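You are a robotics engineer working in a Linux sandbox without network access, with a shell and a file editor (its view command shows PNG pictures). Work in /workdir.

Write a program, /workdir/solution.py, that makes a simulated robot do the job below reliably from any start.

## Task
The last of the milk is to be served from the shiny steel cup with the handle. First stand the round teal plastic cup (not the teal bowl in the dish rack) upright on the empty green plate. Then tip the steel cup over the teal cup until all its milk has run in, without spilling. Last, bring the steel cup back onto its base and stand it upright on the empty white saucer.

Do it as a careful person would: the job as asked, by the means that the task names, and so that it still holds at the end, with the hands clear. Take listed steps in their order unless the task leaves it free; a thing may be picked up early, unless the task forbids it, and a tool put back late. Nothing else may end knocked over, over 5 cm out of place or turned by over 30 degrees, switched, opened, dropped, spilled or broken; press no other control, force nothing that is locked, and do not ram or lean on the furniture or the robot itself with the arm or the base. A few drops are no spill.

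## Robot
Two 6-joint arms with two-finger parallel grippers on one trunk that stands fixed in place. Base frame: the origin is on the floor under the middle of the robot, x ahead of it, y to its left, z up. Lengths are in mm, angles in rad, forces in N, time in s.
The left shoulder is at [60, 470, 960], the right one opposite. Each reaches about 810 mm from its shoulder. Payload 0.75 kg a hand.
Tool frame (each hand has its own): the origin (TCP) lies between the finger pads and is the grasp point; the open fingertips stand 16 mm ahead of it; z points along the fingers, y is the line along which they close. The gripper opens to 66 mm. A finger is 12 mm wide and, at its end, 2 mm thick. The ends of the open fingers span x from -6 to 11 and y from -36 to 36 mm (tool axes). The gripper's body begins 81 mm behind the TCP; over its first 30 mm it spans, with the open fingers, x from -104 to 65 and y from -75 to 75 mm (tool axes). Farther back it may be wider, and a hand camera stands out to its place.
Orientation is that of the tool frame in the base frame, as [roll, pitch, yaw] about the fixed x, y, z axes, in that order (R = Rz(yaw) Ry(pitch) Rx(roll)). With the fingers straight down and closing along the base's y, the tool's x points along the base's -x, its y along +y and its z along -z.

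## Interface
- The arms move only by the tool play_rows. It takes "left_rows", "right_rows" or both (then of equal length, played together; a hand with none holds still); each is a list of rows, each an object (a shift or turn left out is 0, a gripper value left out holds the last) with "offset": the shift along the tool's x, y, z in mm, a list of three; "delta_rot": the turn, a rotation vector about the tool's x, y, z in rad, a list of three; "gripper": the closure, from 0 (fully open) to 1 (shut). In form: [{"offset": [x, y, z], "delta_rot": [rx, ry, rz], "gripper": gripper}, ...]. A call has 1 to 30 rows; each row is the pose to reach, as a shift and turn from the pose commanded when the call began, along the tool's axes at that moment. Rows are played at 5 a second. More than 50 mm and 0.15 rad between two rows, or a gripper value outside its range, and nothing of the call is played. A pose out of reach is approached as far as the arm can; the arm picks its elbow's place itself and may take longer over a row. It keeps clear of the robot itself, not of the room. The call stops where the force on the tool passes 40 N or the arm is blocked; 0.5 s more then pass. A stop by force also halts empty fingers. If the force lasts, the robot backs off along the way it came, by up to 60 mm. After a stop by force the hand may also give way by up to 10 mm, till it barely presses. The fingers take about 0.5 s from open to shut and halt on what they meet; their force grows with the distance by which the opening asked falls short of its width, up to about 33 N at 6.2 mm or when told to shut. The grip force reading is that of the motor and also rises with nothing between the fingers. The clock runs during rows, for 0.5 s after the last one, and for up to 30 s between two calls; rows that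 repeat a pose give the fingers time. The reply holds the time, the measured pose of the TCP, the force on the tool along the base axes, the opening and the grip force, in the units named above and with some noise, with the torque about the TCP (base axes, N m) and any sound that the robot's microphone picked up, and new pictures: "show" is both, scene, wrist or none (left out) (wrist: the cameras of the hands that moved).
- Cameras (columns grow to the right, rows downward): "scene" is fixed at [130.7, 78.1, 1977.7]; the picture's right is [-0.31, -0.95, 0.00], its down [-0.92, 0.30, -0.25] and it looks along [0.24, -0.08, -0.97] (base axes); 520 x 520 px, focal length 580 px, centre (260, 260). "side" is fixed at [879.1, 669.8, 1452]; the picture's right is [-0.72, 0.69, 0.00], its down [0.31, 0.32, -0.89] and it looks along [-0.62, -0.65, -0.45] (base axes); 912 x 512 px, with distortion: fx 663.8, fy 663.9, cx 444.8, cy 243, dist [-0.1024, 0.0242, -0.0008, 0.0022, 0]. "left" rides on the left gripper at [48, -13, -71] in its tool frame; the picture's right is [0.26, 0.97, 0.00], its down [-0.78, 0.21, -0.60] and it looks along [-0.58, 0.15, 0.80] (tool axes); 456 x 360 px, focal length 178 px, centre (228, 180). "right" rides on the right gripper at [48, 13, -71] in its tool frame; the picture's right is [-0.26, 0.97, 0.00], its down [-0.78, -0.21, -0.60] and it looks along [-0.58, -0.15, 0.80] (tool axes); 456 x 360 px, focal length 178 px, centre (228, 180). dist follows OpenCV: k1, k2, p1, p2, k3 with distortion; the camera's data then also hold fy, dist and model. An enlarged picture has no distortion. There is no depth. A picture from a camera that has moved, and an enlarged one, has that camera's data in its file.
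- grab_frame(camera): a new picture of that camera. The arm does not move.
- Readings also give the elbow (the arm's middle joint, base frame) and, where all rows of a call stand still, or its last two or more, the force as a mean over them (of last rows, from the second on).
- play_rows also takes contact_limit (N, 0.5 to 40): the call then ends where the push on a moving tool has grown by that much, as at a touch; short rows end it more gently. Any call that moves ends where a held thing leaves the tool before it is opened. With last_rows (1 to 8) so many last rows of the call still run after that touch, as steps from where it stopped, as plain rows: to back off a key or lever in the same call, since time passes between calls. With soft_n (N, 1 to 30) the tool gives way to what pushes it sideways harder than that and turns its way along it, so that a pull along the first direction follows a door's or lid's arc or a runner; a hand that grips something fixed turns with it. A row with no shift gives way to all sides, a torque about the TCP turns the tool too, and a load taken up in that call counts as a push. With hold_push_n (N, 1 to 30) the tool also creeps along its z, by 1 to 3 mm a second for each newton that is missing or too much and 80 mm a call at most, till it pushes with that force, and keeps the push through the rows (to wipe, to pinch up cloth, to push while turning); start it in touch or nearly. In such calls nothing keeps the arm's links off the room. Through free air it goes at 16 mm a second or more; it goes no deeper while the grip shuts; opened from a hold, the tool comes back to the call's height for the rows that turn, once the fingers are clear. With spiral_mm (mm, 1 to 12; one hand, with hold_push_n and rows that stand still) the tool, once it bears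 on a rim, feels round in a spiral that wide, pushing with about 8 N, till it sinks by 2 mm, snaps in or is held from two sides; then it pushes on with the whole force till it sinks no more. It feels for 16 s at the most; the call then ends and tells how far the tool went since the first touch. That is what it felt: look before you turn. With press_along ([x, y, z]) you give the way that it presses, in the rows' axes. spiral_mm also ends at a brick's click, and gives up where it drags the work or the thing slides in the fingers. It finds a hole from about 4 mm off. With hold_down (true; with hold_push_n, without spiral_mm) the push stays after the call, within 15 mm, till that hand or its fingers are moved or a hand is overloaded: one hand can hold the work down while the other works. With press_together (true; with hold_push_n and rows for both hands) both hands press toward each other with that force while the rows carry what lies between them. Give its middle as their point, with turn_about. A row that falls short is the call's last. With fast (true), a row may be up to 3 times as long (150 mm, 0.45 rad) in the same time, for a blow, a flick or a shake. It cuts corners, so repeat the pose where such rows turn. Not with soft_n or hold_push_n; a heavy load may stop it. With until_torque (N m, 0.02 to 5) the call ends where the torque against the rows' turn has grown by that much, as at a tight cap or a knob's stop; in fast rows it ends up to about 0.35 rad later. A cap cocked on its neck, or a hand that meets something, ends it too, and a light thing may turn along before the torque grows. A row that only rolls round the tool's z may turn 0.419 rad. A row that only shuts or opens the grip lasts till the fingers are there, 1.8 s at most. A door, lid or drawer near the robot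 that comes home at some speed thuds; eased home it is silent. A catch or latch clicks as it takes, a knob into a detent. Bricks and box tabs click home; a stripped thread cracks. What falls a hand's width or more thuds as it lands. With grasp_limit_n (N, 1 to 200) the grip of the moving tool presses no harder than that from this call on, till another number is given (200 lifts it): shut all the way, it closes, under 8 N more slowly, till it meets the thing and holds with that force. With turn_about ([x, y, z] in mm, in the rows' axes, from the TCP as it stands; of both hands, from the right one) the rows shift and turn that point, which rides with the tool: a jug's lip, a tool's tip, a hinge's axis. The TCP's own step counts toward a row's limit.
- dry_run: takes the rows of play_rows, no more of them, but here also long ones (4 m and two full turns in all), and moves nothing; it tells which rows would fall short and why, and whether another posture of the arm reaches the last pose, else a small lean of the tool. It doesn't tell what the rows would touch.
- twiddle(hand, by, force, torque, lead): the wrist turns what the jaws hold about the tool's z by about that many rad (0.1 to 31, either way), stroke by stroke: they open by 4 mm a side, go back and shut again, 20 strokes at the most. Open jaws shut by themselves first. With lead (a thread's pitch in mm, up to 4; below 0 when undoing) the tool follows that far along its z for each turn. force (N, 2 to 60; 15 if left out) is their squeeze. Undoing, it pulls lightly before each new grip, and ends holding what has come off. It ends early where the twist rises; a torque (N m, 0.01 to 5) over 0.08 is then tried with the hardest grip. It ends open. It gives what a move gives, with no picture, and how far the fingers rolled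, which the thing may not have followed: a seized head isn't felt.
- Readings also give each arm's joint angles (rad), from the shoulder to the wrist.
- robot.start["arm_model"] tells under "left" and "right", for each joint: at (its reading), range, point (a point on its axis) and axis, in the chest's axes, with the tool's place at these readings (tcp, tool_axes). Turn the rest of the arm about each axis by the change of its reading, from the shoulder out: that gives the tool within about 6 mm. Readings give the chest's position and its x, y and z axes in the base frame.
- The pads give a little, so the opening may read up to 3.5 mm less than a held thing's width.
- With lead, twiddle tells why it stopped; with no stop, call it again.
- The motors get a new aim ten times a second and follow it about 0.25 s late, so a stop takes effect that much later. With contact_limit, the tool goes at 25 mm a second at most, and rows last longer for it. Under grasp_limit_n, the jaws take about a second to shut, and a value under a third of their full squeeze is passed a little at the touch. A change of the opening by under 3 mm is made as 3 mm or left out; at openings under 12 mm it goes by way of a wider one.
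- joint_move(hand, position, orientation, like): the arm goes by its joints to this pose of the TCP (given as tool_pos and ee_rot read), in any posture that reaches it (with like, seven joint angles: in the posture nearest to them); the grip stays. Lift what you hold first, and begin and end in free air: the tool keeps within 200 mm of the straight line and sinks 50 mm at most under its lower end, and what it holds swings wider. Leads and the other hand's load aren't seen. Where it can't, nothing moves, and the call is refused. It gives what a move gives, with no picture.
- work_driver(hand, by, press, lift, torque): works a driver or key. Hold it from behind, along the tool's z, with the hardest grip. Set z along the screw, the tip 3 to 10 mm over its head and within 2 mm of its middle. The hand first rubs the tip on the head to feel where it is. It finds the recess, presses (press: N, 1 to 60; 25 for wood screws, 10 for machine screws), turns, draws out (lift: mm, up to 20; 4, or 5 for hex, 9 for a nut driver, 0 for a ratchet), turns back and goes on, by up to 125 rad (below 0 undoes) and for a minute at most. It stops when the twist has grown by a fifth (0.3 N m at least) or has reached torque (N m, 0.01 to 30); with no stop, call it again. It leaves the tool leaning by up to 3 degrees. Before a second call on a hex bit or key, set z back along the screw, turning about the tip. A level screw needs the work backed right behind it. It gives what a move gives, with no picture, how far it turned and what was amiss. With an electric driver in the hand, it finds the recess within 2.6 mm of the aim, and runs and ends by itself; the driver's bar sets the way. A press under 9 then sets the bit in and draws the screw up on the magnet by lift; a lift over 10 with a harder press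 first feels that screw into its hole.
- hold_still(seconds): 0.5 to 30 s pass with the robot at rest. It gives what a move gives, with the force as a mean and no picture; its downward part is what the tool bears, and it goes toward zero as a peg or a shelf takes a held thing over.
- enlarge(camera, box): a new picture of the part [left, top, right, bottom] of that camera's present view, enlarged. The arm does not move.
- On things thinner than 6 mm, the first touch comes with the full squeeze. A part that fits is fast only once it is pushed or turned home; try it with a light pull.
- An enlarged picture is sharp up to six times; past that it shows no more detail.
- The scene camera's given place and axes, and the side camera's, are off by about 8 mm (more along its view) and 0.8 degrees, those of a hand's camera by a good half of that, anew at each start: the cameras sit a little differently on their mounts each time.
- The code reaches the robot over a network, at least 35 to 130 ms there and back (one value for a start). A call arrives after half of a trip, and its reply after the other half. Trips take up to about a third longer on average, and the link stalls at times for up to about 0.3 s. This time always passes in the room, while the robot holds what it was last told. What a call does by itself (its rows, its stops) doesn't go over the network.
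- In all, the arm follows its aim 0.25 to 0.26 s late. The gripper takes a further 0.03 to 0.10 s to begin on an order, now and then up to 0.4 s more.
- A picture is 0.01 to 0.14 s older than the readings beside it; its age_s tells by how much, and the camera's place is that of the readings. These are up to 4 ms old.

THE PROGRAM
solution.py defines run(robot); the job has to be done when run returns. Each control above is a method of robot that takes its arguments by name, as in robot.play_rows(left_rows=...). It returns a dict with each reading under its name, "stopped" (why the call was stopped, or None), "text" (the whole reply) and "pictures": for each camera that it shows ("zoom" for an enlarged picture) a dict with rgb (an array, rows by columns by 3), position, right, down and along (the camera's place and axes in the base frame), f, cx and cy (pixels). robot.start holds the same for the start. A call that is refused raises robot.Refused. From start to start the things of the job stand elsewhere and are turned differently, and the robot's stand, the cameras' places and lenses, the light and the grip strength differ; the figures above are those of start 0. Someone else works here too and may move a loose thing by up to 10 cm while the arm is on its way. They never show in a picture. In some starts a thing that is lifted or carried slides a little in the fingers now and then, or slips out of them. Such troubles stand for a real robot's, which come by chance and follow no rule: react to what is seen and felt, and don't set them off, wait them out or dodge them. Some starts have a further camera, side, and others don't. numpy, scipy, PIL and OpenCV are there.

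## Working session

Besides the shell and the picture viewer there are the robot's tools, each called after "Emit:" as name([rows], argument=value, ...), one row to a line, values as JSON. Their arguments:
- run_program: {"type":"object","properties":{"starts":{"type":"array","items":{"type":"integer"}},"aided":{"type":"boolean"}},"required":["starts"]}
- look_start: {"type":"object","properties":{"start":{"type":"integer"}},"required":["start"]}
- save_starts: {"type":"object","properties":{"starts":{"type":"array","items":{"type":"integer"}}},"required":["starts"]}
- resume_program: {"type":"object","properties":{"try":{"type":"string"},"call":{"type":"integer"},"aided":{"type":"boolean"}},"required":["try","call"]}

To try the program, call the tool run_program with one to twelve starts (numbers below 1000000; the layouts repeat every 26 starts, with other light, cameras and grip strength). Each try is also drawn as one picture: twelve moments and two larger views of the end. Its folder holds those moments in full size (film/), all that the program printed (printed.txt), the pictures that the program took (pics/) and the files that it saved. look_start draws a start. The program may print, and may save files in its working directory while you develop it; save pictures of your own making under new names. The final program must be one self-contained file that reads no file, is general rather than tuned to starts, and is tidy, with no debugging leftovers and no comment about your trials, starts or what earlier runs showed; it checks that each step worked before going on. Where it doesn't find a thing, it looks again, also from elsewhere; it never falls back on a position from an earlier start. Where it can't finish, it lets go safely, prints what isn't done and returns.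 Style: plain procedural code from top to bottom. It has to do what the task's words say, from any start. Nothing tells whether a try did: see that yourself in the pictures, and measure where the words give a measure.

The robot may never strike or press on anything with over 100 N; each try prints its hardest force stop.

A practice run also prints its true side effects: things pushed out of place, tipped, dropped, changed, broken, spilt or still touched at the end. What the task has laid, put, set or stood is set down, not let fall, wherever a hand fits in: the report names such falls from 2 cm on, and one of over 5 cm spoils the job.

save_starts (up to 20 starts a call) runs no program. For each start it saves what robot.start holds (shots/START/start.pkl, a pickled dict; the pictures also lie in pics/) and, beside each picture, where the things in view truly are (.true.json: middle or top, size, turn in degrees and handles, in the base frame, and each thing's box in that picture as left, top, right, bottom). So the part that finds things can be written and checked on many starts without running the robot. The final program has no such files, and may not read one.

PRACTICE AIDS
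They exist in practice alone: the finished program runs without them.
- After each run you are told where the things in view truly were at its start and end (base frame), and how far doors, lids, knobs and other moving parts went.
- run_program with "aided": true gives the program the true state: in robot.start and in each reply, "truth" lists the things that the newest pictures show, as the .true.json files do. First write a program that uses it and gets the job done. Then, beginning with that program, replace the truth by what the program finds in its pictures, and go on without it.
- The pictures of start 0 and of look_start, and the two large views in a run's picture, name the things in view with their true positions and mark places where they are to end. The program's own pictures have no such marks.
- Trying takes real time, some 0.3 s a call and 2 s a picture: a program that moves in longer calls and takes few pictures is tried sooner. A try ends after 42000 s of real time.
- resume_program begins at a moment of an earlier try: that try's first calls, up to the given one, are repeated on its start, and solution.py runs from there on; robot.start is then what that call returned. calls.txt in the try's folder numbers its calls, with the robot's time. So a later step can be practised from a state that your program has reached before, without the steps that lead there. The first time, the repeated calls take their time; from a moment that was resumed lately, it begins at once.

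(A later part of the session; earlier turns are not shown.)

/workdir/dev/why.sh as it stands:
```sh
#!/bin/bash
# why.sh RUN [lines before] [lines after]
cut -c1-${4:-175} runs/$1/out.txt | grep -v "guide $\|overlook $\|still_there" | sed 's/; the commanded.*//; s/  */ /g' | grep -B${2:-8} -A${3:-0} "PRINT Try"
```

```bash
cd /workdir && for s in 4 7 20; do echo "== $s"; grep -h "\-> opening\|PRINT Try" runs/032_start$s/out.txt | sed 's/  */ /g' | cut -c1-100; dev/why.sh 032_start$s 5 14 150 | grep -v "^--" | cut -c1-150; done
```

```text
== 4
[ 33.9 c28] -> opening 3.6 level 3.3 grasp off [ 2. -1.2 4. ]
[ 103.5 c80] -> opening 9.4 level -0.5 grasp off [-0.8 -0.2 0.6]
[ 161.0 c114] PRINT Trying again, because the steel cup has slid in the fingers
[ 226.5 c164] -> opening 9.2 level -3.2 grasp off [-1.2 -0.9 0.6]
[ 152.0 c111] tip to (np.float64(126.50119268737883), 30)
[ 153.4 c112] right 4 [ 421.1 -309.7 1081.9] F [ 0.2 1.7 -13.1] o 8.6 q [ -6.2 4.2 115.5 83.9 86.7 9.9]
[ 153.4 c112] tip to (0, 50)
[ 159.0 c113] right 25 [ 288. -295.7 1108.6] F [13.6 3.5 -0.4] o 6.9 q [ 1. -27.7 125.9 60. 79.8 -68.9]
[ 161.0 c114] right 7 [ 295.9 -313.1 1063.7] F [1.4 2.9 2.9] o 6.5 q [ -7.5 -21.3 136.2 70.3 82.7 -118.5]
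[ 161.0 c114] PRINT Trying again, because the steel cup has slid in the fingers
[ 161.0 c114] clear_hands 
[ 162.0 c115] right 2 [ 295.9 -313.1 1063.4] F [1.1 0.8 3.4] o 6.5 q [ -7.6 -21.3 136.3 70.4 82.7 -118.6]
[ 166.5 c116] left 19 [ 294.7 474. 1158.3] F [ 9.1 -0.5 9. ] o 65.9 q [ -2.5 -34.3 104.3 1.8 88.6 -2.3]
[ 166.5 c116] carry [564.6 -23.9 961.5] yaw -172 lean [0. 0.]
[ 169.3 c117] right 3 [ 294.8 -313.3 1076.9] F [ 3.2 2.7 -13.9] o 6.5 q [ -7.7 -22.3 134.4 70. 84.4 -115.8]
[ 175.0 c118] right 25 [ 495.2 -38.8 1072.1] F [-2. -2.6 1.4] o 6.5 q [ 34.1 21.1 83. 72.7 36.4 -89.8]
[ 177.0 c119] right 7 [ 491.7 -38.4 1023.2] F [3.2 1.3 2.8] o 6.5 q [ 34.2 23.8 89. 85.6 34.9 -104.8]
[ 177.0 c120] #46 peek carried true [554.3 -20. ] foot 936.0 yaw -164 tilt 16 | held [564.6 -24.2 965.5] yaw -172 lean [ 0. -0.2]
[ 177.0 c120] -> [564.6 -24.2 965.5] yaw -172 lean [ 0. -0.2] opening 6.5
[ 177.0 c120] put_down [564.6 -23.9 899.5] yaw -172 lean [0. 0.]
[ 178.3 c121] right 3 [ 492.5 -37.9 1012.2] F [3.7 0.9 3. ] o 6.5 q [ 34.2 24.8 89.5 87.7 34.9 -107.2]
[ 179.1 c122] right 1 [ 492.6 -37.6 1009.6] F [3.4 0.8 3.5] o 6.5 q [ 34.2 25.1 89.7 88.4 34.9 -108. ]
[ 179.9 c123] right 1 [ 492.1 -37.6 1006.5] F [1.6 0.9 2. ] o 6.5 q [ 34.2 25.2 90. 89.1 34.9 -108.8]
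[ 180.8 c124] right 1 [ 492.4 -37.4 1003. ] F [4. 0.4 3.7] o 6.5 q [ 34.2 25.6 90.2 89.8 34.8 -109.7]
== 7
[ 34.6 c28] -> opening 5.2 level -3.7 grasp off [ 1.3 -0.4 0.9]
[ 96.5 c71] -> opening 4.1 level -2.0 grasp off [-0.4 1.7 1.1]
[ 140.4 c103] -> opening 5.2 level -3.2 grasp off [ 1.4 -1.1 3. ]
[ 186.8 c138] -> opening 9.6 level -3.8 grasp off [ 0.1 -1. 0.9]
[ 243.4 c172] PRINT Trying again, because the steel cup has slid in the fingers
[ 303.9 c220] -> opening 9.2 level -4.9 grasp off [-2.3 2.1 0.6]
[ 234.4 c169] tip to (np.float64(125.96614154897482), 30)
[ 235.8 c170] right 4 [ 405.7 -294.1 1084.5] F [ -1.1 -0.1 -12.7] o 9.2 q [ -2.1 18.1 113.6 96. 108.7 -14.9]
[ 235.8 c170] tip to (0, 50)
[ 241.4 c171] right 25 [ 268.8 -275.7 1107.4] F [14.4 0.7 -0.4] o 7.0 q [ 3.9 -22.1 124.9 64.1 88.2 -80.7]
[ 243.4 c172] right 7 [ 271.6 -294.6 1065.9] F [0.7 0. 3.1] o 7.0 q [ 0.5 -20.2 129.6 60.4 86.8 -119.5]
[ 243.4 c172] PRINT Trying again, because the steel cup has slid in the fingers
[ 243.4 c172] clear_hands 
[ 244.4 c173] right 2 [ 271.5 -294.7 1065.4] F [-0.2 -0.7 2.6] o 7.0 q [ 0.5 -20.1 129.6 60.3 86.8 -119.6]
[ 249.2 c174] left 20 [ 297.9 474.7 1156.9] F [ 9.9 -0.9 8.7] o 65.9 q [ -2.4 -33.9 104.3 1.5 88.1 -1.7]
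[ 249.2 c174] carry [508.7 -76.2 958.2] yaw -163 lean [0. 0.]
[ 251.6 c175] right 2 [ 271.7 -296.1 1072.8] F [ 2.1 1.8 -13.4] o 7.0 q [ 0.1 -20.3 128.5 60.3 88.1 -118. ]
[ 257.2 c176] right 25 [ 444. -100.5 1042.5] F [3. 0.4 2.8] o 6.7 q [ 24.9 26.6 75.2 62.4 77.9 -105.6]
[ 258.4 c177] right 3 [ 441. -100.9 1016.2] F [3.3 0.7 2.8] o 6.7 q [ 25. 27.5 79.3 63.9 75.7 -110.2]
[ 258.4 c178] #66 peek carried true [508.8 -79.5] foot 953.0 yaw -159 tilt 9 | held [507.9 -75. 959.2] yaw -162 lean [0.1 0. ]
[ 258.4 c178] -> [507.9 -75. 959.2] yaw -162 lean [0.1 0. ] opening 6.7
[ 258.4 c178] put_down [508.7 -76.2 896.2] yaw -163 lean [0. 0.]
[ 259.7 c179] right 3 [ 442. -101.9 1005. ] F [2.8 1.5 3.9] o 6.7 q [ 24.9 28.1 80.4 64.1 74.8 -111.7]
[ 260.5 c180] right 1 [ 442.5 -101.8 1001.6] F [1.1 1.4 3.3] o 6.7 q [ 24.8 28.4 80.7 64.3 74.5 -112.2]
[ 261.3 c181] right 1 [ 442.6 -101.7 999.2] F [3.7 0.4 3.7] o 6.7 q [ 24.8 28.5 80.9 64.4 74.3 -112.5]
[ 262.1 c182] right 1 [ 442.8 -101.5 995.8] F [3.1 1. 3.3] o 6.7 q [ 24.8 28.8 81.1 64.5 74.1 -112.9]
== 20
[ 33.0 c30] -> opening 5.6 level 1.7 grasp off [2.2 0.6 3.9]
[ 91.7 c72] -> opening 8.7 level 0.5 grasp off [ 2.4 2.4 -0.2]
[ 134.3 c101] -> opening 9.8 level 0.7 grasp off [ 1. -0.6 0.8]
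[ 189.3 c134] PRINT Trying again, because the steel cup has slid in the fingers
[ 253.3 c185] -> opening 9.5 level -0.6 grasp off [ 0.5 -0.1 1.2]
[ 180.4 c131] tip to (np.float64(126.00777673907172), 30)
[ 181.8 c132] right 4 [ 392.1 -210.5 1084.9] F [ 2.2 -1.3 -12.5] o 9.5 q [ 11.2 17.6 115.4 105.2 100.2 -15.1]
[ 181.8 c132] tip to (0, 50)
[ 187.4 c133] right 25 [ 256.6 -186.6 1108.6] F [13.6 5.4 -0.3] o 7.3 q [ 25.9 -20.3 122.2 65.2 68.6 -66.7]
[ 189.3 c134] right 7 [ 259. -210.8 1067.4] F [-0.4 2.4 2.7] o 7.3 q [ 21.9 -19.4 127.3 62.7 69.7 -105.1]
[ 189.3 c134] PRINT Trying again, because the steel cup has slid in the fingers
[ 189.3 c134] clear_hands 
[ 190.3 c135] right 2 [ 258.9 -210.9 1066.9] F [-0.7 0.6 2.6] o 7.3 q [ 21.8 -19.4 127.4 62.7 69.7 -105.3]
[ 194.7 c136] left 19 [ 296.5 468.9 1161. ] F [10.3 -1.8 9.3] o 66.1 q [ 0. -33.8 103.4 0.4 89.1 0.1]
[ 194.7 c136] carry [554.5 11.3 962.7] yaw 163 lean [0. 0.]
[ 197.5 c137] right 3 [ 260. -211.1 1077.7] F [ 2.2 3.1 -12.7] o 7.3 q [ 21.6 -19.9 125.8 62.2 71. -102.9]
[ 203.1 c138] right 25 [ 482.5 31.8 1061. ] F [2.8 0.7 4.3] o 6.7 q [ 42.1 30.9 63.4 43.9 40.1 -59.6]
[ 204.6 c139] right 5 [ 485.1 27.8 1018.9] F [2.7 1.9 3.5] o 6.7 q [ 41.5 32. 69.9 52.2 35.2 -69.8]
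[ 204.6 c140] #54 peek carried true [549.9 16.8] foot 944.0 yaw 173 tilt 12 | held [555.1 11.5 962.5] yaw 163 lean [0.2 0.1]
[ 204.6 c140] -> [555.1 11.5 962.5] yaw 163 lean [0.2 0.1] opening 6.7
[ 204.6 c140] put_down [554.5 11.3 900.7] yaw 163 lean [0. 0.]
[ 205.9 c141] right 3 [ 485. 27.3 1007.8] F [2.7 0.2 3.1] o 6.7 q [ 41.5 32.3 71.5 54.5 33.8 -72.4]
[ 206.6 c142] right 1 [ 484.8 27.2 1005.4] F [3.2 0.8 2.7] o 6.7 q [ 41.5 32.4 71.8 55. 33.5 -73. ]
[ 207.7 c143] right 1 [ 484.7 26.7 1001.2] F [-0.9 -3. 0.8] o 6.7 q [ 41.5 32.6 72.2 55.4 33.3 -73.7]
[ 208.5 c144] right 1 [485. 26.6 998.3] F [-1.5 -2.9 2.1] o 6.7 q [ 41.5 32.8 72.3 55.2 33.2 -73.6]
```

```bash
cd /workdir && grep "take \|closer_look\|PRINT" runs/032_start6/out.txt | sed 's/  */ /g' | cut -c1-165 | head -34; dev/why.sh 032_start5 4 0 170
```

```text
[ 9.3 c16] take right cup side=0 q=[ 35.5 51.9 47.2 39.6 30.3 -60.5]
[ 20.8 c18] #4 closer_look right cup 0.84 [611.3 -16.9 903.9] yaw 6 lean [-0.8 0.6] moved [-27.8 15. 3.9] true [614. -17.] foot 900.0 yaw 148 tilt 0
[ 23.8 c20] #5 closer_look right cup 0.83 [617.6 -18. 906. ] yaw 7 lean [-1. -2.] moved [ 6.3 -1.1 2. ] true [614. -17.] foot 900.0 yaw 148 tilt 0
[ 27.3 c23] #6 closer_look right cup 0.80 [623.8 -7.3 904.5] yaw 6 lean [-3.9 -2.5] moved [ 6.2 10.6 -1.5] true [614. -17.] foot 900.0 yaw 148 tilt 0
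[ 29.2 c25] #7 closer_look right cup 0.78 [631.3 4.8 903.2] yaw 6 lean [-6.2 -2.1] moved [ 7.5 12.1 -1.3] true [614. -17.] foot 900.0 yaw 148 tilt 0
[ 29.2 c25] PRINT Trying again, because the right arm does not reach
[ 38.1 c32] take right cup side=0 q=[ 37.5 51.5 48. -32.3 26.6 51.1]
[ 45.6 c34] #12 closer_look right cup 0.84 [611.8 -15.8 903.1] yaw 0 lean [-0.5 0.2] moved [-26.8 15.9 3.1] true [614. -17.] foot 900.0 yaw 148 tilt 0
[ 48.8 c36] #13 closer_look right cup 0.74 [632.1 -12.2 893.5] yaw 1 lean [1.8 3.1] moved [20.4 3.7 -9.6] true [614. -17.] foot 900.0 yaw 148 tilt 0
[ 51.4 c38] #14 closer_look right cup 0.75 [639.3 -11.1 890.9] yaw 2 lean [5.1 7.8] moved [ 7.2 1.1 -2.6] true [614. -17.] foot 900.0 yaw 148 tilt 0
[ 55.3 c41] #15 closer_look right cup 0.64 [661. -7.3 889.9] yaw 2 lean [5.8 8.4] moved [21.7 3.8 -1.1] true [614. -17.] foot 900.0 yaw 148 tilt 0
[ 55.3 c41] PRINT Trying again, because the right arm does not reach
[ 66.1 c49] take right cup side=0 q=[33.8 52.8 45.4 1.5 23.1 11.3]
[ 73.9 c51] #20 closer_look right cup 0.84 [613.1 -14.5 902.2] yaw -6 lean [-0.1 -0.2] moved [-25.3 17.3 2.2] true [614. -17.] foot 900.0 yaw 148 tilt 0
[ 76.6 c53] #21 closer_look right cup 0.74 [639.8 -4.9 890.7] yaw -6 lean [3.1 4.1] moved [ 26.7 9.6 -11.5] true [614. -17.] foot 900.0 yaw 148 tilt 0
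[ 79.7 c55] #22 closer_look right cup 0.62 [649.7 1.5 883.9] yaw -6 lean [6.3 8.3] moved [ 9.8 6.4 -6.8] true [614. -17.] foot 900.0 yaw 148 tilt 0
[ 82.2 c57] #23 closer_look right cup 0.63 [660.2 14.3 878.1] yaw -7 lean [ 9. 12.2] moved [10.6 12.8 -5.9] true [614. -17.] foot 900.0 yaw 148 tilt 0
[ 82.2 c57] PRINT Trying again, because the teal cup is not where it was
[ 89.9 c63] take right cup side=0 q=[ 41.6 54. 43.1 -49.1 41. 74.4]
[ 97.5 c65] #28 closer_look right cup 0.85 [612.9 -15. 902. ] yaw -7 lean [-0.2 -0.1] moved [-25.3 16.8 2. ] true [614. -17.] foot 900.0 yaw 148 tilt 0
[ 101.2 c67] #29 closer_look right cup 0.76 [629.3 -21.8 893.3] yaw -7 lean [4.3 4.6] moved [16.4 -6.8 -8.8] true [614. -17.] foot 900.0 yaw 148 tilt 0
[ 104.0 c69] #30 closer_look right cup 0.68 [643.2 -16.4 887.1] yaw -7 lean [7.9 8.6] moved [13.9 5.4 -6.2] true [614. -17.] foot 900.0 yaw 148 tilt 0
[ 104.0 c69] PRINT Trying again, because the teal cup is not where it was
[ 121.5 c77] take right cup side=0 q=[ 40.6 47.1 51.9 17.1 31.9 -36.4]
[ 127.9 c79] #35 closer_look right cup 0.83 [611.3 -14.3 905. ] yaw -0 lean [-0.4 0.9] moved [1.4 1.9 5. ] true [614. -17.] foot 900.0 yaw 148 tilt 0
[ 130.5 c81] #36 closer_look right cup 0.87 [615.5 -16.5 907.1] yaw -1 lean [-0.7 -1. ] moved [ 4.3 -2.2 2.1] true [614. -17.] foot 900.0 yaw 148 tilt 0
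[ 134.0 c84] #37 closer_look right cup 0.82 [618. -14.7 905.2] yaw -2 lean [-2. -1.9] moved [ 2.5 1.8 -1.9] true [614. -17.] foot 900.0 yaw 148 tilt 0
[ 135.5 c86] #38 closer_look right cup 0.84 [617.8 -13.6 905.1] yaw -2 lean [-2.2 -1.7] moved [-0.2 1.1 -0.1] true [614. -17.] foot 900.0 yaw 148 tilt 0
[ 191.0 c122] take left cup side=0 q=[-56.5 23.7 78.5 -13. 63.7 80.8]
[ 197.4 c124] #53 closer_look left cup 0.85 [344.3 -18.8 911.5] yaw -49 lean [-0.2 1.9] moved [-5.7 -7. 1.5] true [350. -18.] foot 909.0 yaw -157 tilt 0
[ 200.9 c126] #54 closer_look left cup 0.77 [345.7 -18.7 910.9] yaw -49 lean [-0.3 1.5] moved [ 1.4 0.1 -0.6] true [350. -18.] foot 909.0 yaw -157 tilt 0
[ 204.6 c129] #55 closer_look left cup 0.92 [346.9 -18.4 911.1] yaw -49 lean [-2.2 4. ] moved [1.2 0.3 0.2] true [350. -18.] foot 909.0 yaw -157 tilt 0
[ 206.1 c131] #56 closer_look left cup 0.86 [345.8 -17.5 911.4] yaw -49 lean [-0.8 5.2] moved [-1.1 0.9 0.3] true [350. -18.] foot 909.0 yaw -157 tilt 0
[ 258.1 c168] take left pot side=1 q=[ -35.4 14.8 110.7 92. 25.1 -116.8]
[ 23.2 c22] right 2 [ 556.8 -222.1 1030.3] F [-18.2 -10.4 -7.3] o 30.1 q [ 27.3 27.6 58.4 -2.3 75.2 -30.3]
[ 24.8 c23] right 5 [ 552.3 -214.3 982.7] F [20.9 10. 3.2] o 30.1 q [ 28.6 26.6 69.5 -3.7 63.8 -27.7]
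[ 25.7 c24] right 2 [ 553.6 -214.9 986. ] F [18.1 10.4 1.1] o 30.1 q [ 28.5 26. 70.2 -3.9 62.6 -27.6]
[ 25.7 c25] #7 closer_look right cup 0.06 [ 604.5 -257. 907.9] yaw 124 lean [-1. -2.1] moved [ 3.8 -8.9 6.6] true [ 555. -296.] foot 900.0 yaw 109 tilt 0
[ 25.7 c25] PRINT Trying again, because the teal cup is not where it was
```

```bash
cd /workdir; wc dev/p?.py; cat dev/p1.py
```

```text
  361  2186 14973 dev/p1.py
  406  2784 20916 dev/p2.py
  596  3600 27694 dev/p3.py
 1363  8570 63583 total
"""Serves the last of the milk.

The teal cup is carried by its rim to the green plate. The steel cup (the "pot") is turned by its rim till its
handle is at hand, taken with one finger through the handle, emptied slowly and stood on the saucer.
Things are found by fitting their outlines to pictures, and the free hand's camera guides the working hand.
Poses are 4 x 4 matrices in mm and rad. A grasp is the tool's pose in the axes of the thing that it holds.
"""
import cv2
import numpy as np
from scipy.spatial.transform import Rotation

X, Y, UP = np.eye(3)
OTHER = {"left": "right", "right": "left"}
SIDE = {"left": 1, "right": -1}

# The arms: waist, shoulder, elbow, forearm roll, wrist pitch, wrist roll. The wrist is never let come straight.
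SHOULDER = {"left": np.array([60.0, 470.0, 960.0]), "right": np.array([60.0, -470.0, 960.0])}
UPPER_ARM, FOREARM, HAND, CRANK = 305.94, 300.0, 200.0, 0.1974
LOWEST = np.array([-1.65, -1.1, 0.52, -2.85, 0.2, -2.9])
HIGHEST = np.array([1.65, 1.15, 2.55, 2.85, 2.05, 2.9])
# The shoulder lifts the pot only while its burden, the mean reach of all the weight that it bears, is under this.
STRENGTH = 460.0
# Balls (x, y, z, radius; tool axes) that enclose the gripper behind its fingers, and one finger's corners.
GRIPPER = np.array([[0, y, -98, 26] for y in (-52, -26, 0, 26, 52)]
                   + [[-82, 0, -112, 32], [-45, 0, -118, 22], [48, 13, -80, 17], [48, -13, -80, 17],
                      [0, 0, -140, 36], [0, 0, -172, 34], [0, 0, -200, 40]], float)
FINGER = np.array([[8, 0, 16], [-3, 0, 16], [8, 2, 16], [-3, 2, 16], [19, 6, -43], [19, 25, -43],
                   [-28, 25, -56], [-28, 7, -56], [26, 7, -56], [26, 27, -56]], float)

# The things. outline: (radius, height) of the wall; rings: (radius, height, sign of the edge); paint: the mix of
# red, green and blue in which the thing stands out; sign: 0 where it may be lighter or darker than what is round it.
COUNTER = 900.0
WELL, LIFT, SAG = 10.0, 32.0, 30.0
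SLIDES = np.radians([180, 155, 205])
WORK_AREA = np.array([[270.0, -500.0], [780.0, 450.0]])
SHAPES = {
    "cup": {"outline": [(23.5, 0), (43.5, 24), (48.8, 51)], "rings": [(46.0, 51, 1)], "oval": 1.026,
            "paint": (-0.7, 0, 0.6), "sign": 1, "sure": 0.6, "inset": 0.92, "size": 58},
    "plate": {"outline": [(60, 9), (90, 21), (89.5, 23)], "rings": [(80.3, 22, 1), (84.4, 23, -1)], "oval": 1.0,
              "paint": (-0.5, 1, -0.5), "sign": 1, "sure": 0.36, "inset": 0.75, "size": 92},
    "saucer": {"outline": [(45, 9), (70, 21), (69.5, 23)], "rings": [(65.2, 22.5, -1), (63.0, 22, 1)], "oval": 1.0,
               "paint": (0.5, 0.5, 0), "sign": 1, "sure": 0.4, "inset": 0.82, "size": 72},
    "pot": {"outline": [(37, 0), (42, 39), (30, 85)], "rings": [(30, 85, 0), (28.3, 85, -1)], "oval": 1.0,
            "paint": (0.33, 0.34, 0.33), "sign": 0, "sure": 0.5, "inset": 0.85, "size": 88},
}
HANDLE = np.array([[31, 0, 78], [73.8, 0, 71.7], [69.2, 0, 34.5], [39, 0, 22.5]])
HANDLE_RADIUS = 3.8
# The fingers shut further than this only on a handle that lies behind their pads, where it is not held fast.
ON_PADS = 8.3
# Rim grips: the hand's slant along the wall (degrees); the fingertips' depth, radius and lead; what the grip costs.
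RIM_GRIPS = {"cup": [(0, 22, 47, 0, 0), (15, 20, 47, 6, 0.05), (30, 18, 46.5, 11, 0.2), (40, 17, 45.5, 16, 0.4),
                     (50, 16, 44, 23, 0.6), (58, 15, 38.5, 35, 0.8)],
             "pot": [(0, 22, 28, 0, 0), (15, 20, 28, 6, 0.05), (27, 18, 26, 12, 0.25), (36, 15, 25, 16, 0.8),
                     (44, 12, 24, 20, 2.5), (51, 9, 24, 20, 5)]}
SHAKES = np.array([[0, 0, 0], [1, 1, 1], [-1, -1, -1], [0, 0, 0], [1, -1, 1], [-1, 1, -1],
                   [-1, -1, 1], [1, 1, -1], [-1, 1, 1], [1, -1, -1], [0, 0, 0]])
NAMES = {"cup": "teal cup", "plate": "green plate", "saucer": "white saucer", "pot": "steel cup"}

# Pouring. Stages: the pot's tilt (degrees), its gap over the cup's rim, and the rows that it takes to get there.
LIP, LIP_AHEAD = np.array([-29.0, 0, 85]), 6.0
POUR = [(0, 38, 0), (42, 24, 18), (56, 12, 10), (66, 8, 7), (86, 7, 12), (102, 7, 10), (126, 8, 14)]

state = {}
world = {}


class Trouble(Exception):
    """A step did not work out."""


class Stopped(Trouble):
    """A move was cut short."""


# ---------------------------------------------------------------- poses

def unit(v):
    return v / np.linalg.norm(v)


def shift(v):
    T = np.eye(4)
    T[:3, 3] = v
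    return T


def turn(v):
    T = np.eye(4)
    T[:3, :3] = cv2.Rodrigues(np.asarray(v, float))[0]
    return T


def turn_about(point, v):
    return shift(point) @ turn(v) @ shift(-point)


def frame(origin, z, y):
    T = shift(origin)
    z = unit(z)
    y = unit(y - z * (y @ z))
    T[:3, :3] = np.column_stack([np.cross(y, z), y, z])
    return T


def inv(T):
    return np.linalg.inv(T)


def at(T, points):
    return points @ T[:3, :3].T + T[:3, 3]


def rotation(T):
    return Rotation.from_matrix(T[:3, :3]).as_rotvec()


def bearing(v):
    return np.arctan2(v[1], v[0])


def compass(angle):
    return np.array([np.cos(angle), np.sin(angle), 0.0])


def lean(T):
    """The turn that tips the vertical onto the pose's z."""
    axis = np.cross(UP, T[:3, 2])
    return axis * np.arccos(np.clip(T[2, 2], -1, 1)) / max(np.linalg.norm(axis), 1e-9)


def tilt_of(T):
    return np.degrees(np.linalg.norm(lean(T)))


def standing(T):
    """The pose without its turn about its own axis."""
    return shift(T[:3, 3]) @ turn(lean(T))


def yaw(T):
    return bearing((turn(-lean(T)) @ T)[:3, 0])


def upright(origin, angle=0.0):
    return shift(origin) @ turn(angle * UP)


def raised(T, height):
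    return shift(height * UP) @ T


def apart(A, B):
    """The distance between two things' feet, along the counter."""
    return np.linalg.norm(A[:2, 3] - B[:2, 3])


def steps(A, B, length, angle):
    """How many steps of that length and angle lead from one pose to the other."""
    far = np.linalg.norm(B[:3, 3] - A[:3, 3]) / length
    return max(1, int(np.ceil(max(far, np.linalg.norm(rotation(inv(A) @ B)) / angle))))


def between(A, B, length, angle):
    n, spin = steps(A, B, length, angle), rotation(inv(A) @ B)
    return [shift((B[:3, 3] - A[:3, 3]) * k / n) @ A @ turn(spin * k / n) for k in range(1, n + 1)]


def pointing(heading, pitch):
    """The tool's axes with the fingers along that heading, pitched down, and the hand's camera under them."""
    return turn(heading * UP) @ turn((pitch + np.pi / 2) * Y)


# ---------------------------------------------------------------- the arms' geometry

def forward(hand, q):
    slope = q[1] + q[2] - np.pi / 2
    elbow = UPPER_ARM * np.array([np.sin(q[1] + CRANK), 0, np.cos(q[1] + CRANK)])
    wrist = upright(SHOULDER[hand], q[0]) @ shift(elbow) @ turn(slope * Y) @ shift(FOREARM * X)
    return wrist @ turn(q[3] * X) @ turn(q[4] * Y) @ turn(q[5] * X) @ shift(HAND * X) @ turn(np.pi / 2 * Y)


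def inverse(hand, tool):
    wrist = tool[:3, 3] - HAND * tool[:3, 2] - SHOULDER[hand]
    d = np.clip(np.linalg.norm(wrist), 50, UPPER_ARM + FOREARM - 0.01)
    waist, rise = bearing(wrist), np.arctan2(wrist[2], np.hypot(wrist[0], wrist[1]))
    shoulder = np.pi / 2 - rise - CRANK - np.arccos((UPPER_ARM ** 2 + d * d - FOREARM ** 2) / (2 * UPPER_ARM * d))
    slope = np.arccos((FOREARM ** 2 + d * d - UPPER_ARM ** 2) / (2 * FOREARM * d)) - rise
    M = turn(-slope * Y) @ turn(-waist * UP) @ tool @ turn(-np.pi / 2 * Y)
    return np.array([waist, shoulder, slope + np.pi / 2 - shoulder, np.arctan2(M[1, 0], -M[2, 0]),
                     np.arccos(np.clip(M[0, 0], -1, 1)), np.arctan2(M[0, 1], M[0, 2])])


def slack(q):
    return np.minimum(q - LOWEST, HIGHEST - q)


def burden(hand, tool, pot):
    q = inverse(hand, tool)
    reaches = (np.array([at(tool, -HAND * UP), tool[:3, 3], pot[:3, 3]]) - SHOULDER[hand]) @ compass(q[0])
    return 0.38 * UPPER_ARM * np.sin(q[1] + CRANK) + reaches @ [0.35, 0.15, 0.12]


def balls(hand, tool, opening=24.0):
    """Middles and radii of balls that enclose the fingers, the gripper and the forearm."""
    q = inverse(hand, tool)
    fingers = [[0, s * (opening / 2 + r / 2), z, r] for s in (-1, 1) for z, r in ((8, 9), (-15, 14), (-45, 24))]
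    near = np.vstack([fingers, GRIPPER])
    wrist = tool[:3, 3] - HAND * tool[:3, 2]
    elbow = SHOULDER[hand] + UPPER_ARM * (np.sin(q[1] + CRANK) * compass(q[0]) + np.cos(q[1] + CRANK) * UP)
    arm = wrist + np.linspace(0.2, 1, 5)[:, None] * (elbow - wrist)
    return np.vstack([at(tool, near[:, :3]), arm]), np.r_[near[:, 3], np.full(5, 36.0)]


def circle(radius, height, oval=1.0, n=72):
    a = np.arange(n) * 2 * np.pi / n
    return np.stack([radius * oval * np.cos(a), radius / oval * np.sin(a), np.full(n, float(height))], 1)


def skin(kind, n=72):
    return np.vstack([circle(r, z, SHAPES[kind]["oval"], n) for r, z in SHAPES[kind]["outline"]])


def room(points, radii, skip=()):
    """How far balls stay from the things on the counter, whose places are known only roughly."""
    posts = [(T[:3, 3], SHAPES[kind]["outline"][1][0] + 12, T[2, 3] + SHAPES[kind]["outline"][-1][1])
             for kind, T in world.items() if kind not in skip]
    if "pot" in world and "handle" not in skip:
        posts += [(at(world["pot"], r * X), 9, world["pot"][2, 3] + 83) for r in (40, 55, 70)]
    least = np.inf
    for middle, radius, top in posts:
        out, over = np.linalg.norm(points[:, :2] - middle[:2], axis=1) - radius, points[:, 2] - top
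        gap = np.hypot(np.maximum(out, 0), np.maximum(over, 0)) + np.minimum(np.maximum(out, over), 0)
        least = min(least, np.min(gap - radii))
    return least


def body_room(kind, T):
    """How far the cup or the pot would stay from the other things in this pose."""
    if kind == "cup":
        return room(at(T, skin("cup", 12)), 0, ("cup",))
    return room(at(T, np.vstack([skin("pot", 12), HANDLE])), 0, ("pot", "handle"))


def clearance(hand, tool, skip=(), opening=24.0):
    """How far the arm stays from the counter, the things on it and the other arm."""
    points, radii = balls(hand, tool, opening)
    others, other_radii = balls(OTHER[hand], tool_pose(OTHER[hand]), 66.0)
    arms = np.min(np.linalg.norm(points[:, None] - others, axis=2) - radii[:, None] - other_radii) - 25
    return min(room(points, radii, skip), np.min(points[:, 2] - radii) - COUNTER, arms)


def cost(hand, tools, skip=(), opening=24.0):
    """How awkward these poses are: 0 with room to spare at every joint and all round, infinite where one can't be."""
    qs = np.array([inverse(hand, tool) for tool in tools])
    spare = slack(qs).min(0)
    if spare.min() < -0.06 or np.abs(np.diff(qs, axis=0)).max(initial=0) > 2.0:
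        return np.inf
    free = min(clearance(hand, tool, skip, opening) for tool in tools)
    if free < 5:
        return np.inf
    return np.sum(np.maximum(1 - spare / 0.25, 0) ** 2) + 8 * (spare.min() < 0) + max(1 - free / 25, 0) ** 2


def cheapest(options, limit=np.inf):
    """Of (cost, choice) pairs, the one with the least cost; (infinity, None) if none stays under the limit."""
    return min((o for o in options if o[0] < limit), key=lambda o: o[0], default=(np.inf, None))


# ---------------------------------------------------------------- moving

def tool_pose(hand):
    reading = state["reading"]
    T = shift(reading[hand + "_tool_pos"])
    T[:3, :3] = Rotation.from_euler("xyz", reading[hand + "_ee_rot"]).as_matrix()
    return T


def opening_of(hand):
    return state["reading"][hand + "_opening"]


def play(hand, rows, **options):
    reply = state["reading"] = state["robot"].play_rows(**{hand + "_rows": rows}, **options)
    if reply["stopped"]:
        state["drift"][hand] = np.array([0.0, 1, 0, 0, 0, 0])
        if state["held"] and "force" in reply["stopped"] and overload(hand, state["held"], [held_pose()]) > -15:
            state["strength"] -= 10
        raise Stopped(f"the {hand} arm was stopped: {reply['stopped']}")


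def order_for(hand, q):
    """What to ask for so that the joints come to q: each trails by its friction, the shoulder more when reaching."""
    reach = np.linalg.norm(forward(hand, q)[:2, 3] - SHOULDER[hand][:2])
    trail = np.radians([0.12, 0.2 + 0.0013 * reach, 0.36, 0.15, 0.18, 0.18])
    return forward(hand, q + trail * (state["drift"][hand] - [0, 1, 0, 0, 0, 0]))


def follow(hand, path):
    """Moves through a list of joint angles, five a second; each call starts anew from where the arm has got to."""
    path = list(path)
    while path:
        q = inverse(hand, tool_pose(hand))
        first = last = order_for(hand, q)
        rows = []
        while path and len(rows) < 25:
            state["drift"][hand] = np.clip(state["drift"][hand] + (path[0] - q) / 0.002, -1, 1)
            q = path.pop(0)
            for last in between(last, order_for(hand, q), 45, 0.14):
                move = inv(first) @ last
                rows.append({"offset": move[:3, 3].tolist(), "delta_rot": rotation(move).tolist()})
        play(hand, rows[:30])


def trace(hand, tools):
    path = np.array([inverse(hand, tool) for tool in [tool_pose(hand)] + tools])
    if slack(path[1:]).min() < min(-0.12, slack(path[0]).min() - 0.03) or np.abs(np.diff(path, axis=0)).max() > 1.0:
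        raise Trouble(f"the {hand} arm does not reach")
    follow(hand, path[1:])


def line(hand, tool, length=15.0, angle=0.08):
    trace(hand, between(tool_pose(hand), tool, length, angle))


def settle(hand, tool, within=2.5):
    """Takes up what the arm has fallen short by, but does not go on pushing where it makes no headway."""
    for _ in range(4):
        before = tool_pose(hand)
        if steps(before, tool, within, 0.02) == 1:
            return
        line(hand, tool, 5.0)
        if steps(before, tool_pose(hand), 1.0, 0.008) == 1:
            return


def travel(hand, tool):
    """Takes the empty hand through free air by its joints, over the top if the direct way is not clear."""
    start, goal = inverse(hand, tool_pose(hand)), inverse(hand, tool)
    ends = min(clearance(hand, T, opening=66.0) for T in (tool_pose(hand), tool))
    options = []
    for lift in (0.0, 0.12, 0.25, 0.4):
        up = np.array([0, -lift, 0, 0, 0, 0])
        path = [start]
        for q in (start + up, goal + up, goal):
            n = int(np.ceil(np.max(np.abs(q - path[-1]) / [0.06, 0.06, 0.07, 0.14, 0.12, 0.14])))
            path += list(np.linspace(path[-1], q, n + 1)[1:])
        free = min(clearance(hand, forward(hand, q), opening=66.0) for q in path)
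        options.append((lift + max(min(40, ends - 3) - free, 0), path[1:]))
    follow(hand, cheapest(options)[1])


def park(hand):
    """Takes the hand aside, out of the scene camera's way."""
    tool = shift([300, SIDE[hand] * 470, 1160]) @ pointing(0, 1.2)
    if steps(tool_pose(hand), tool, 60, 0.5) > 1:
        travel(hand, tool)


def open_to(hand, opening, **options):
    play(hand, [{"gripper": 1 - opening / 66}] * 2, **options)
```

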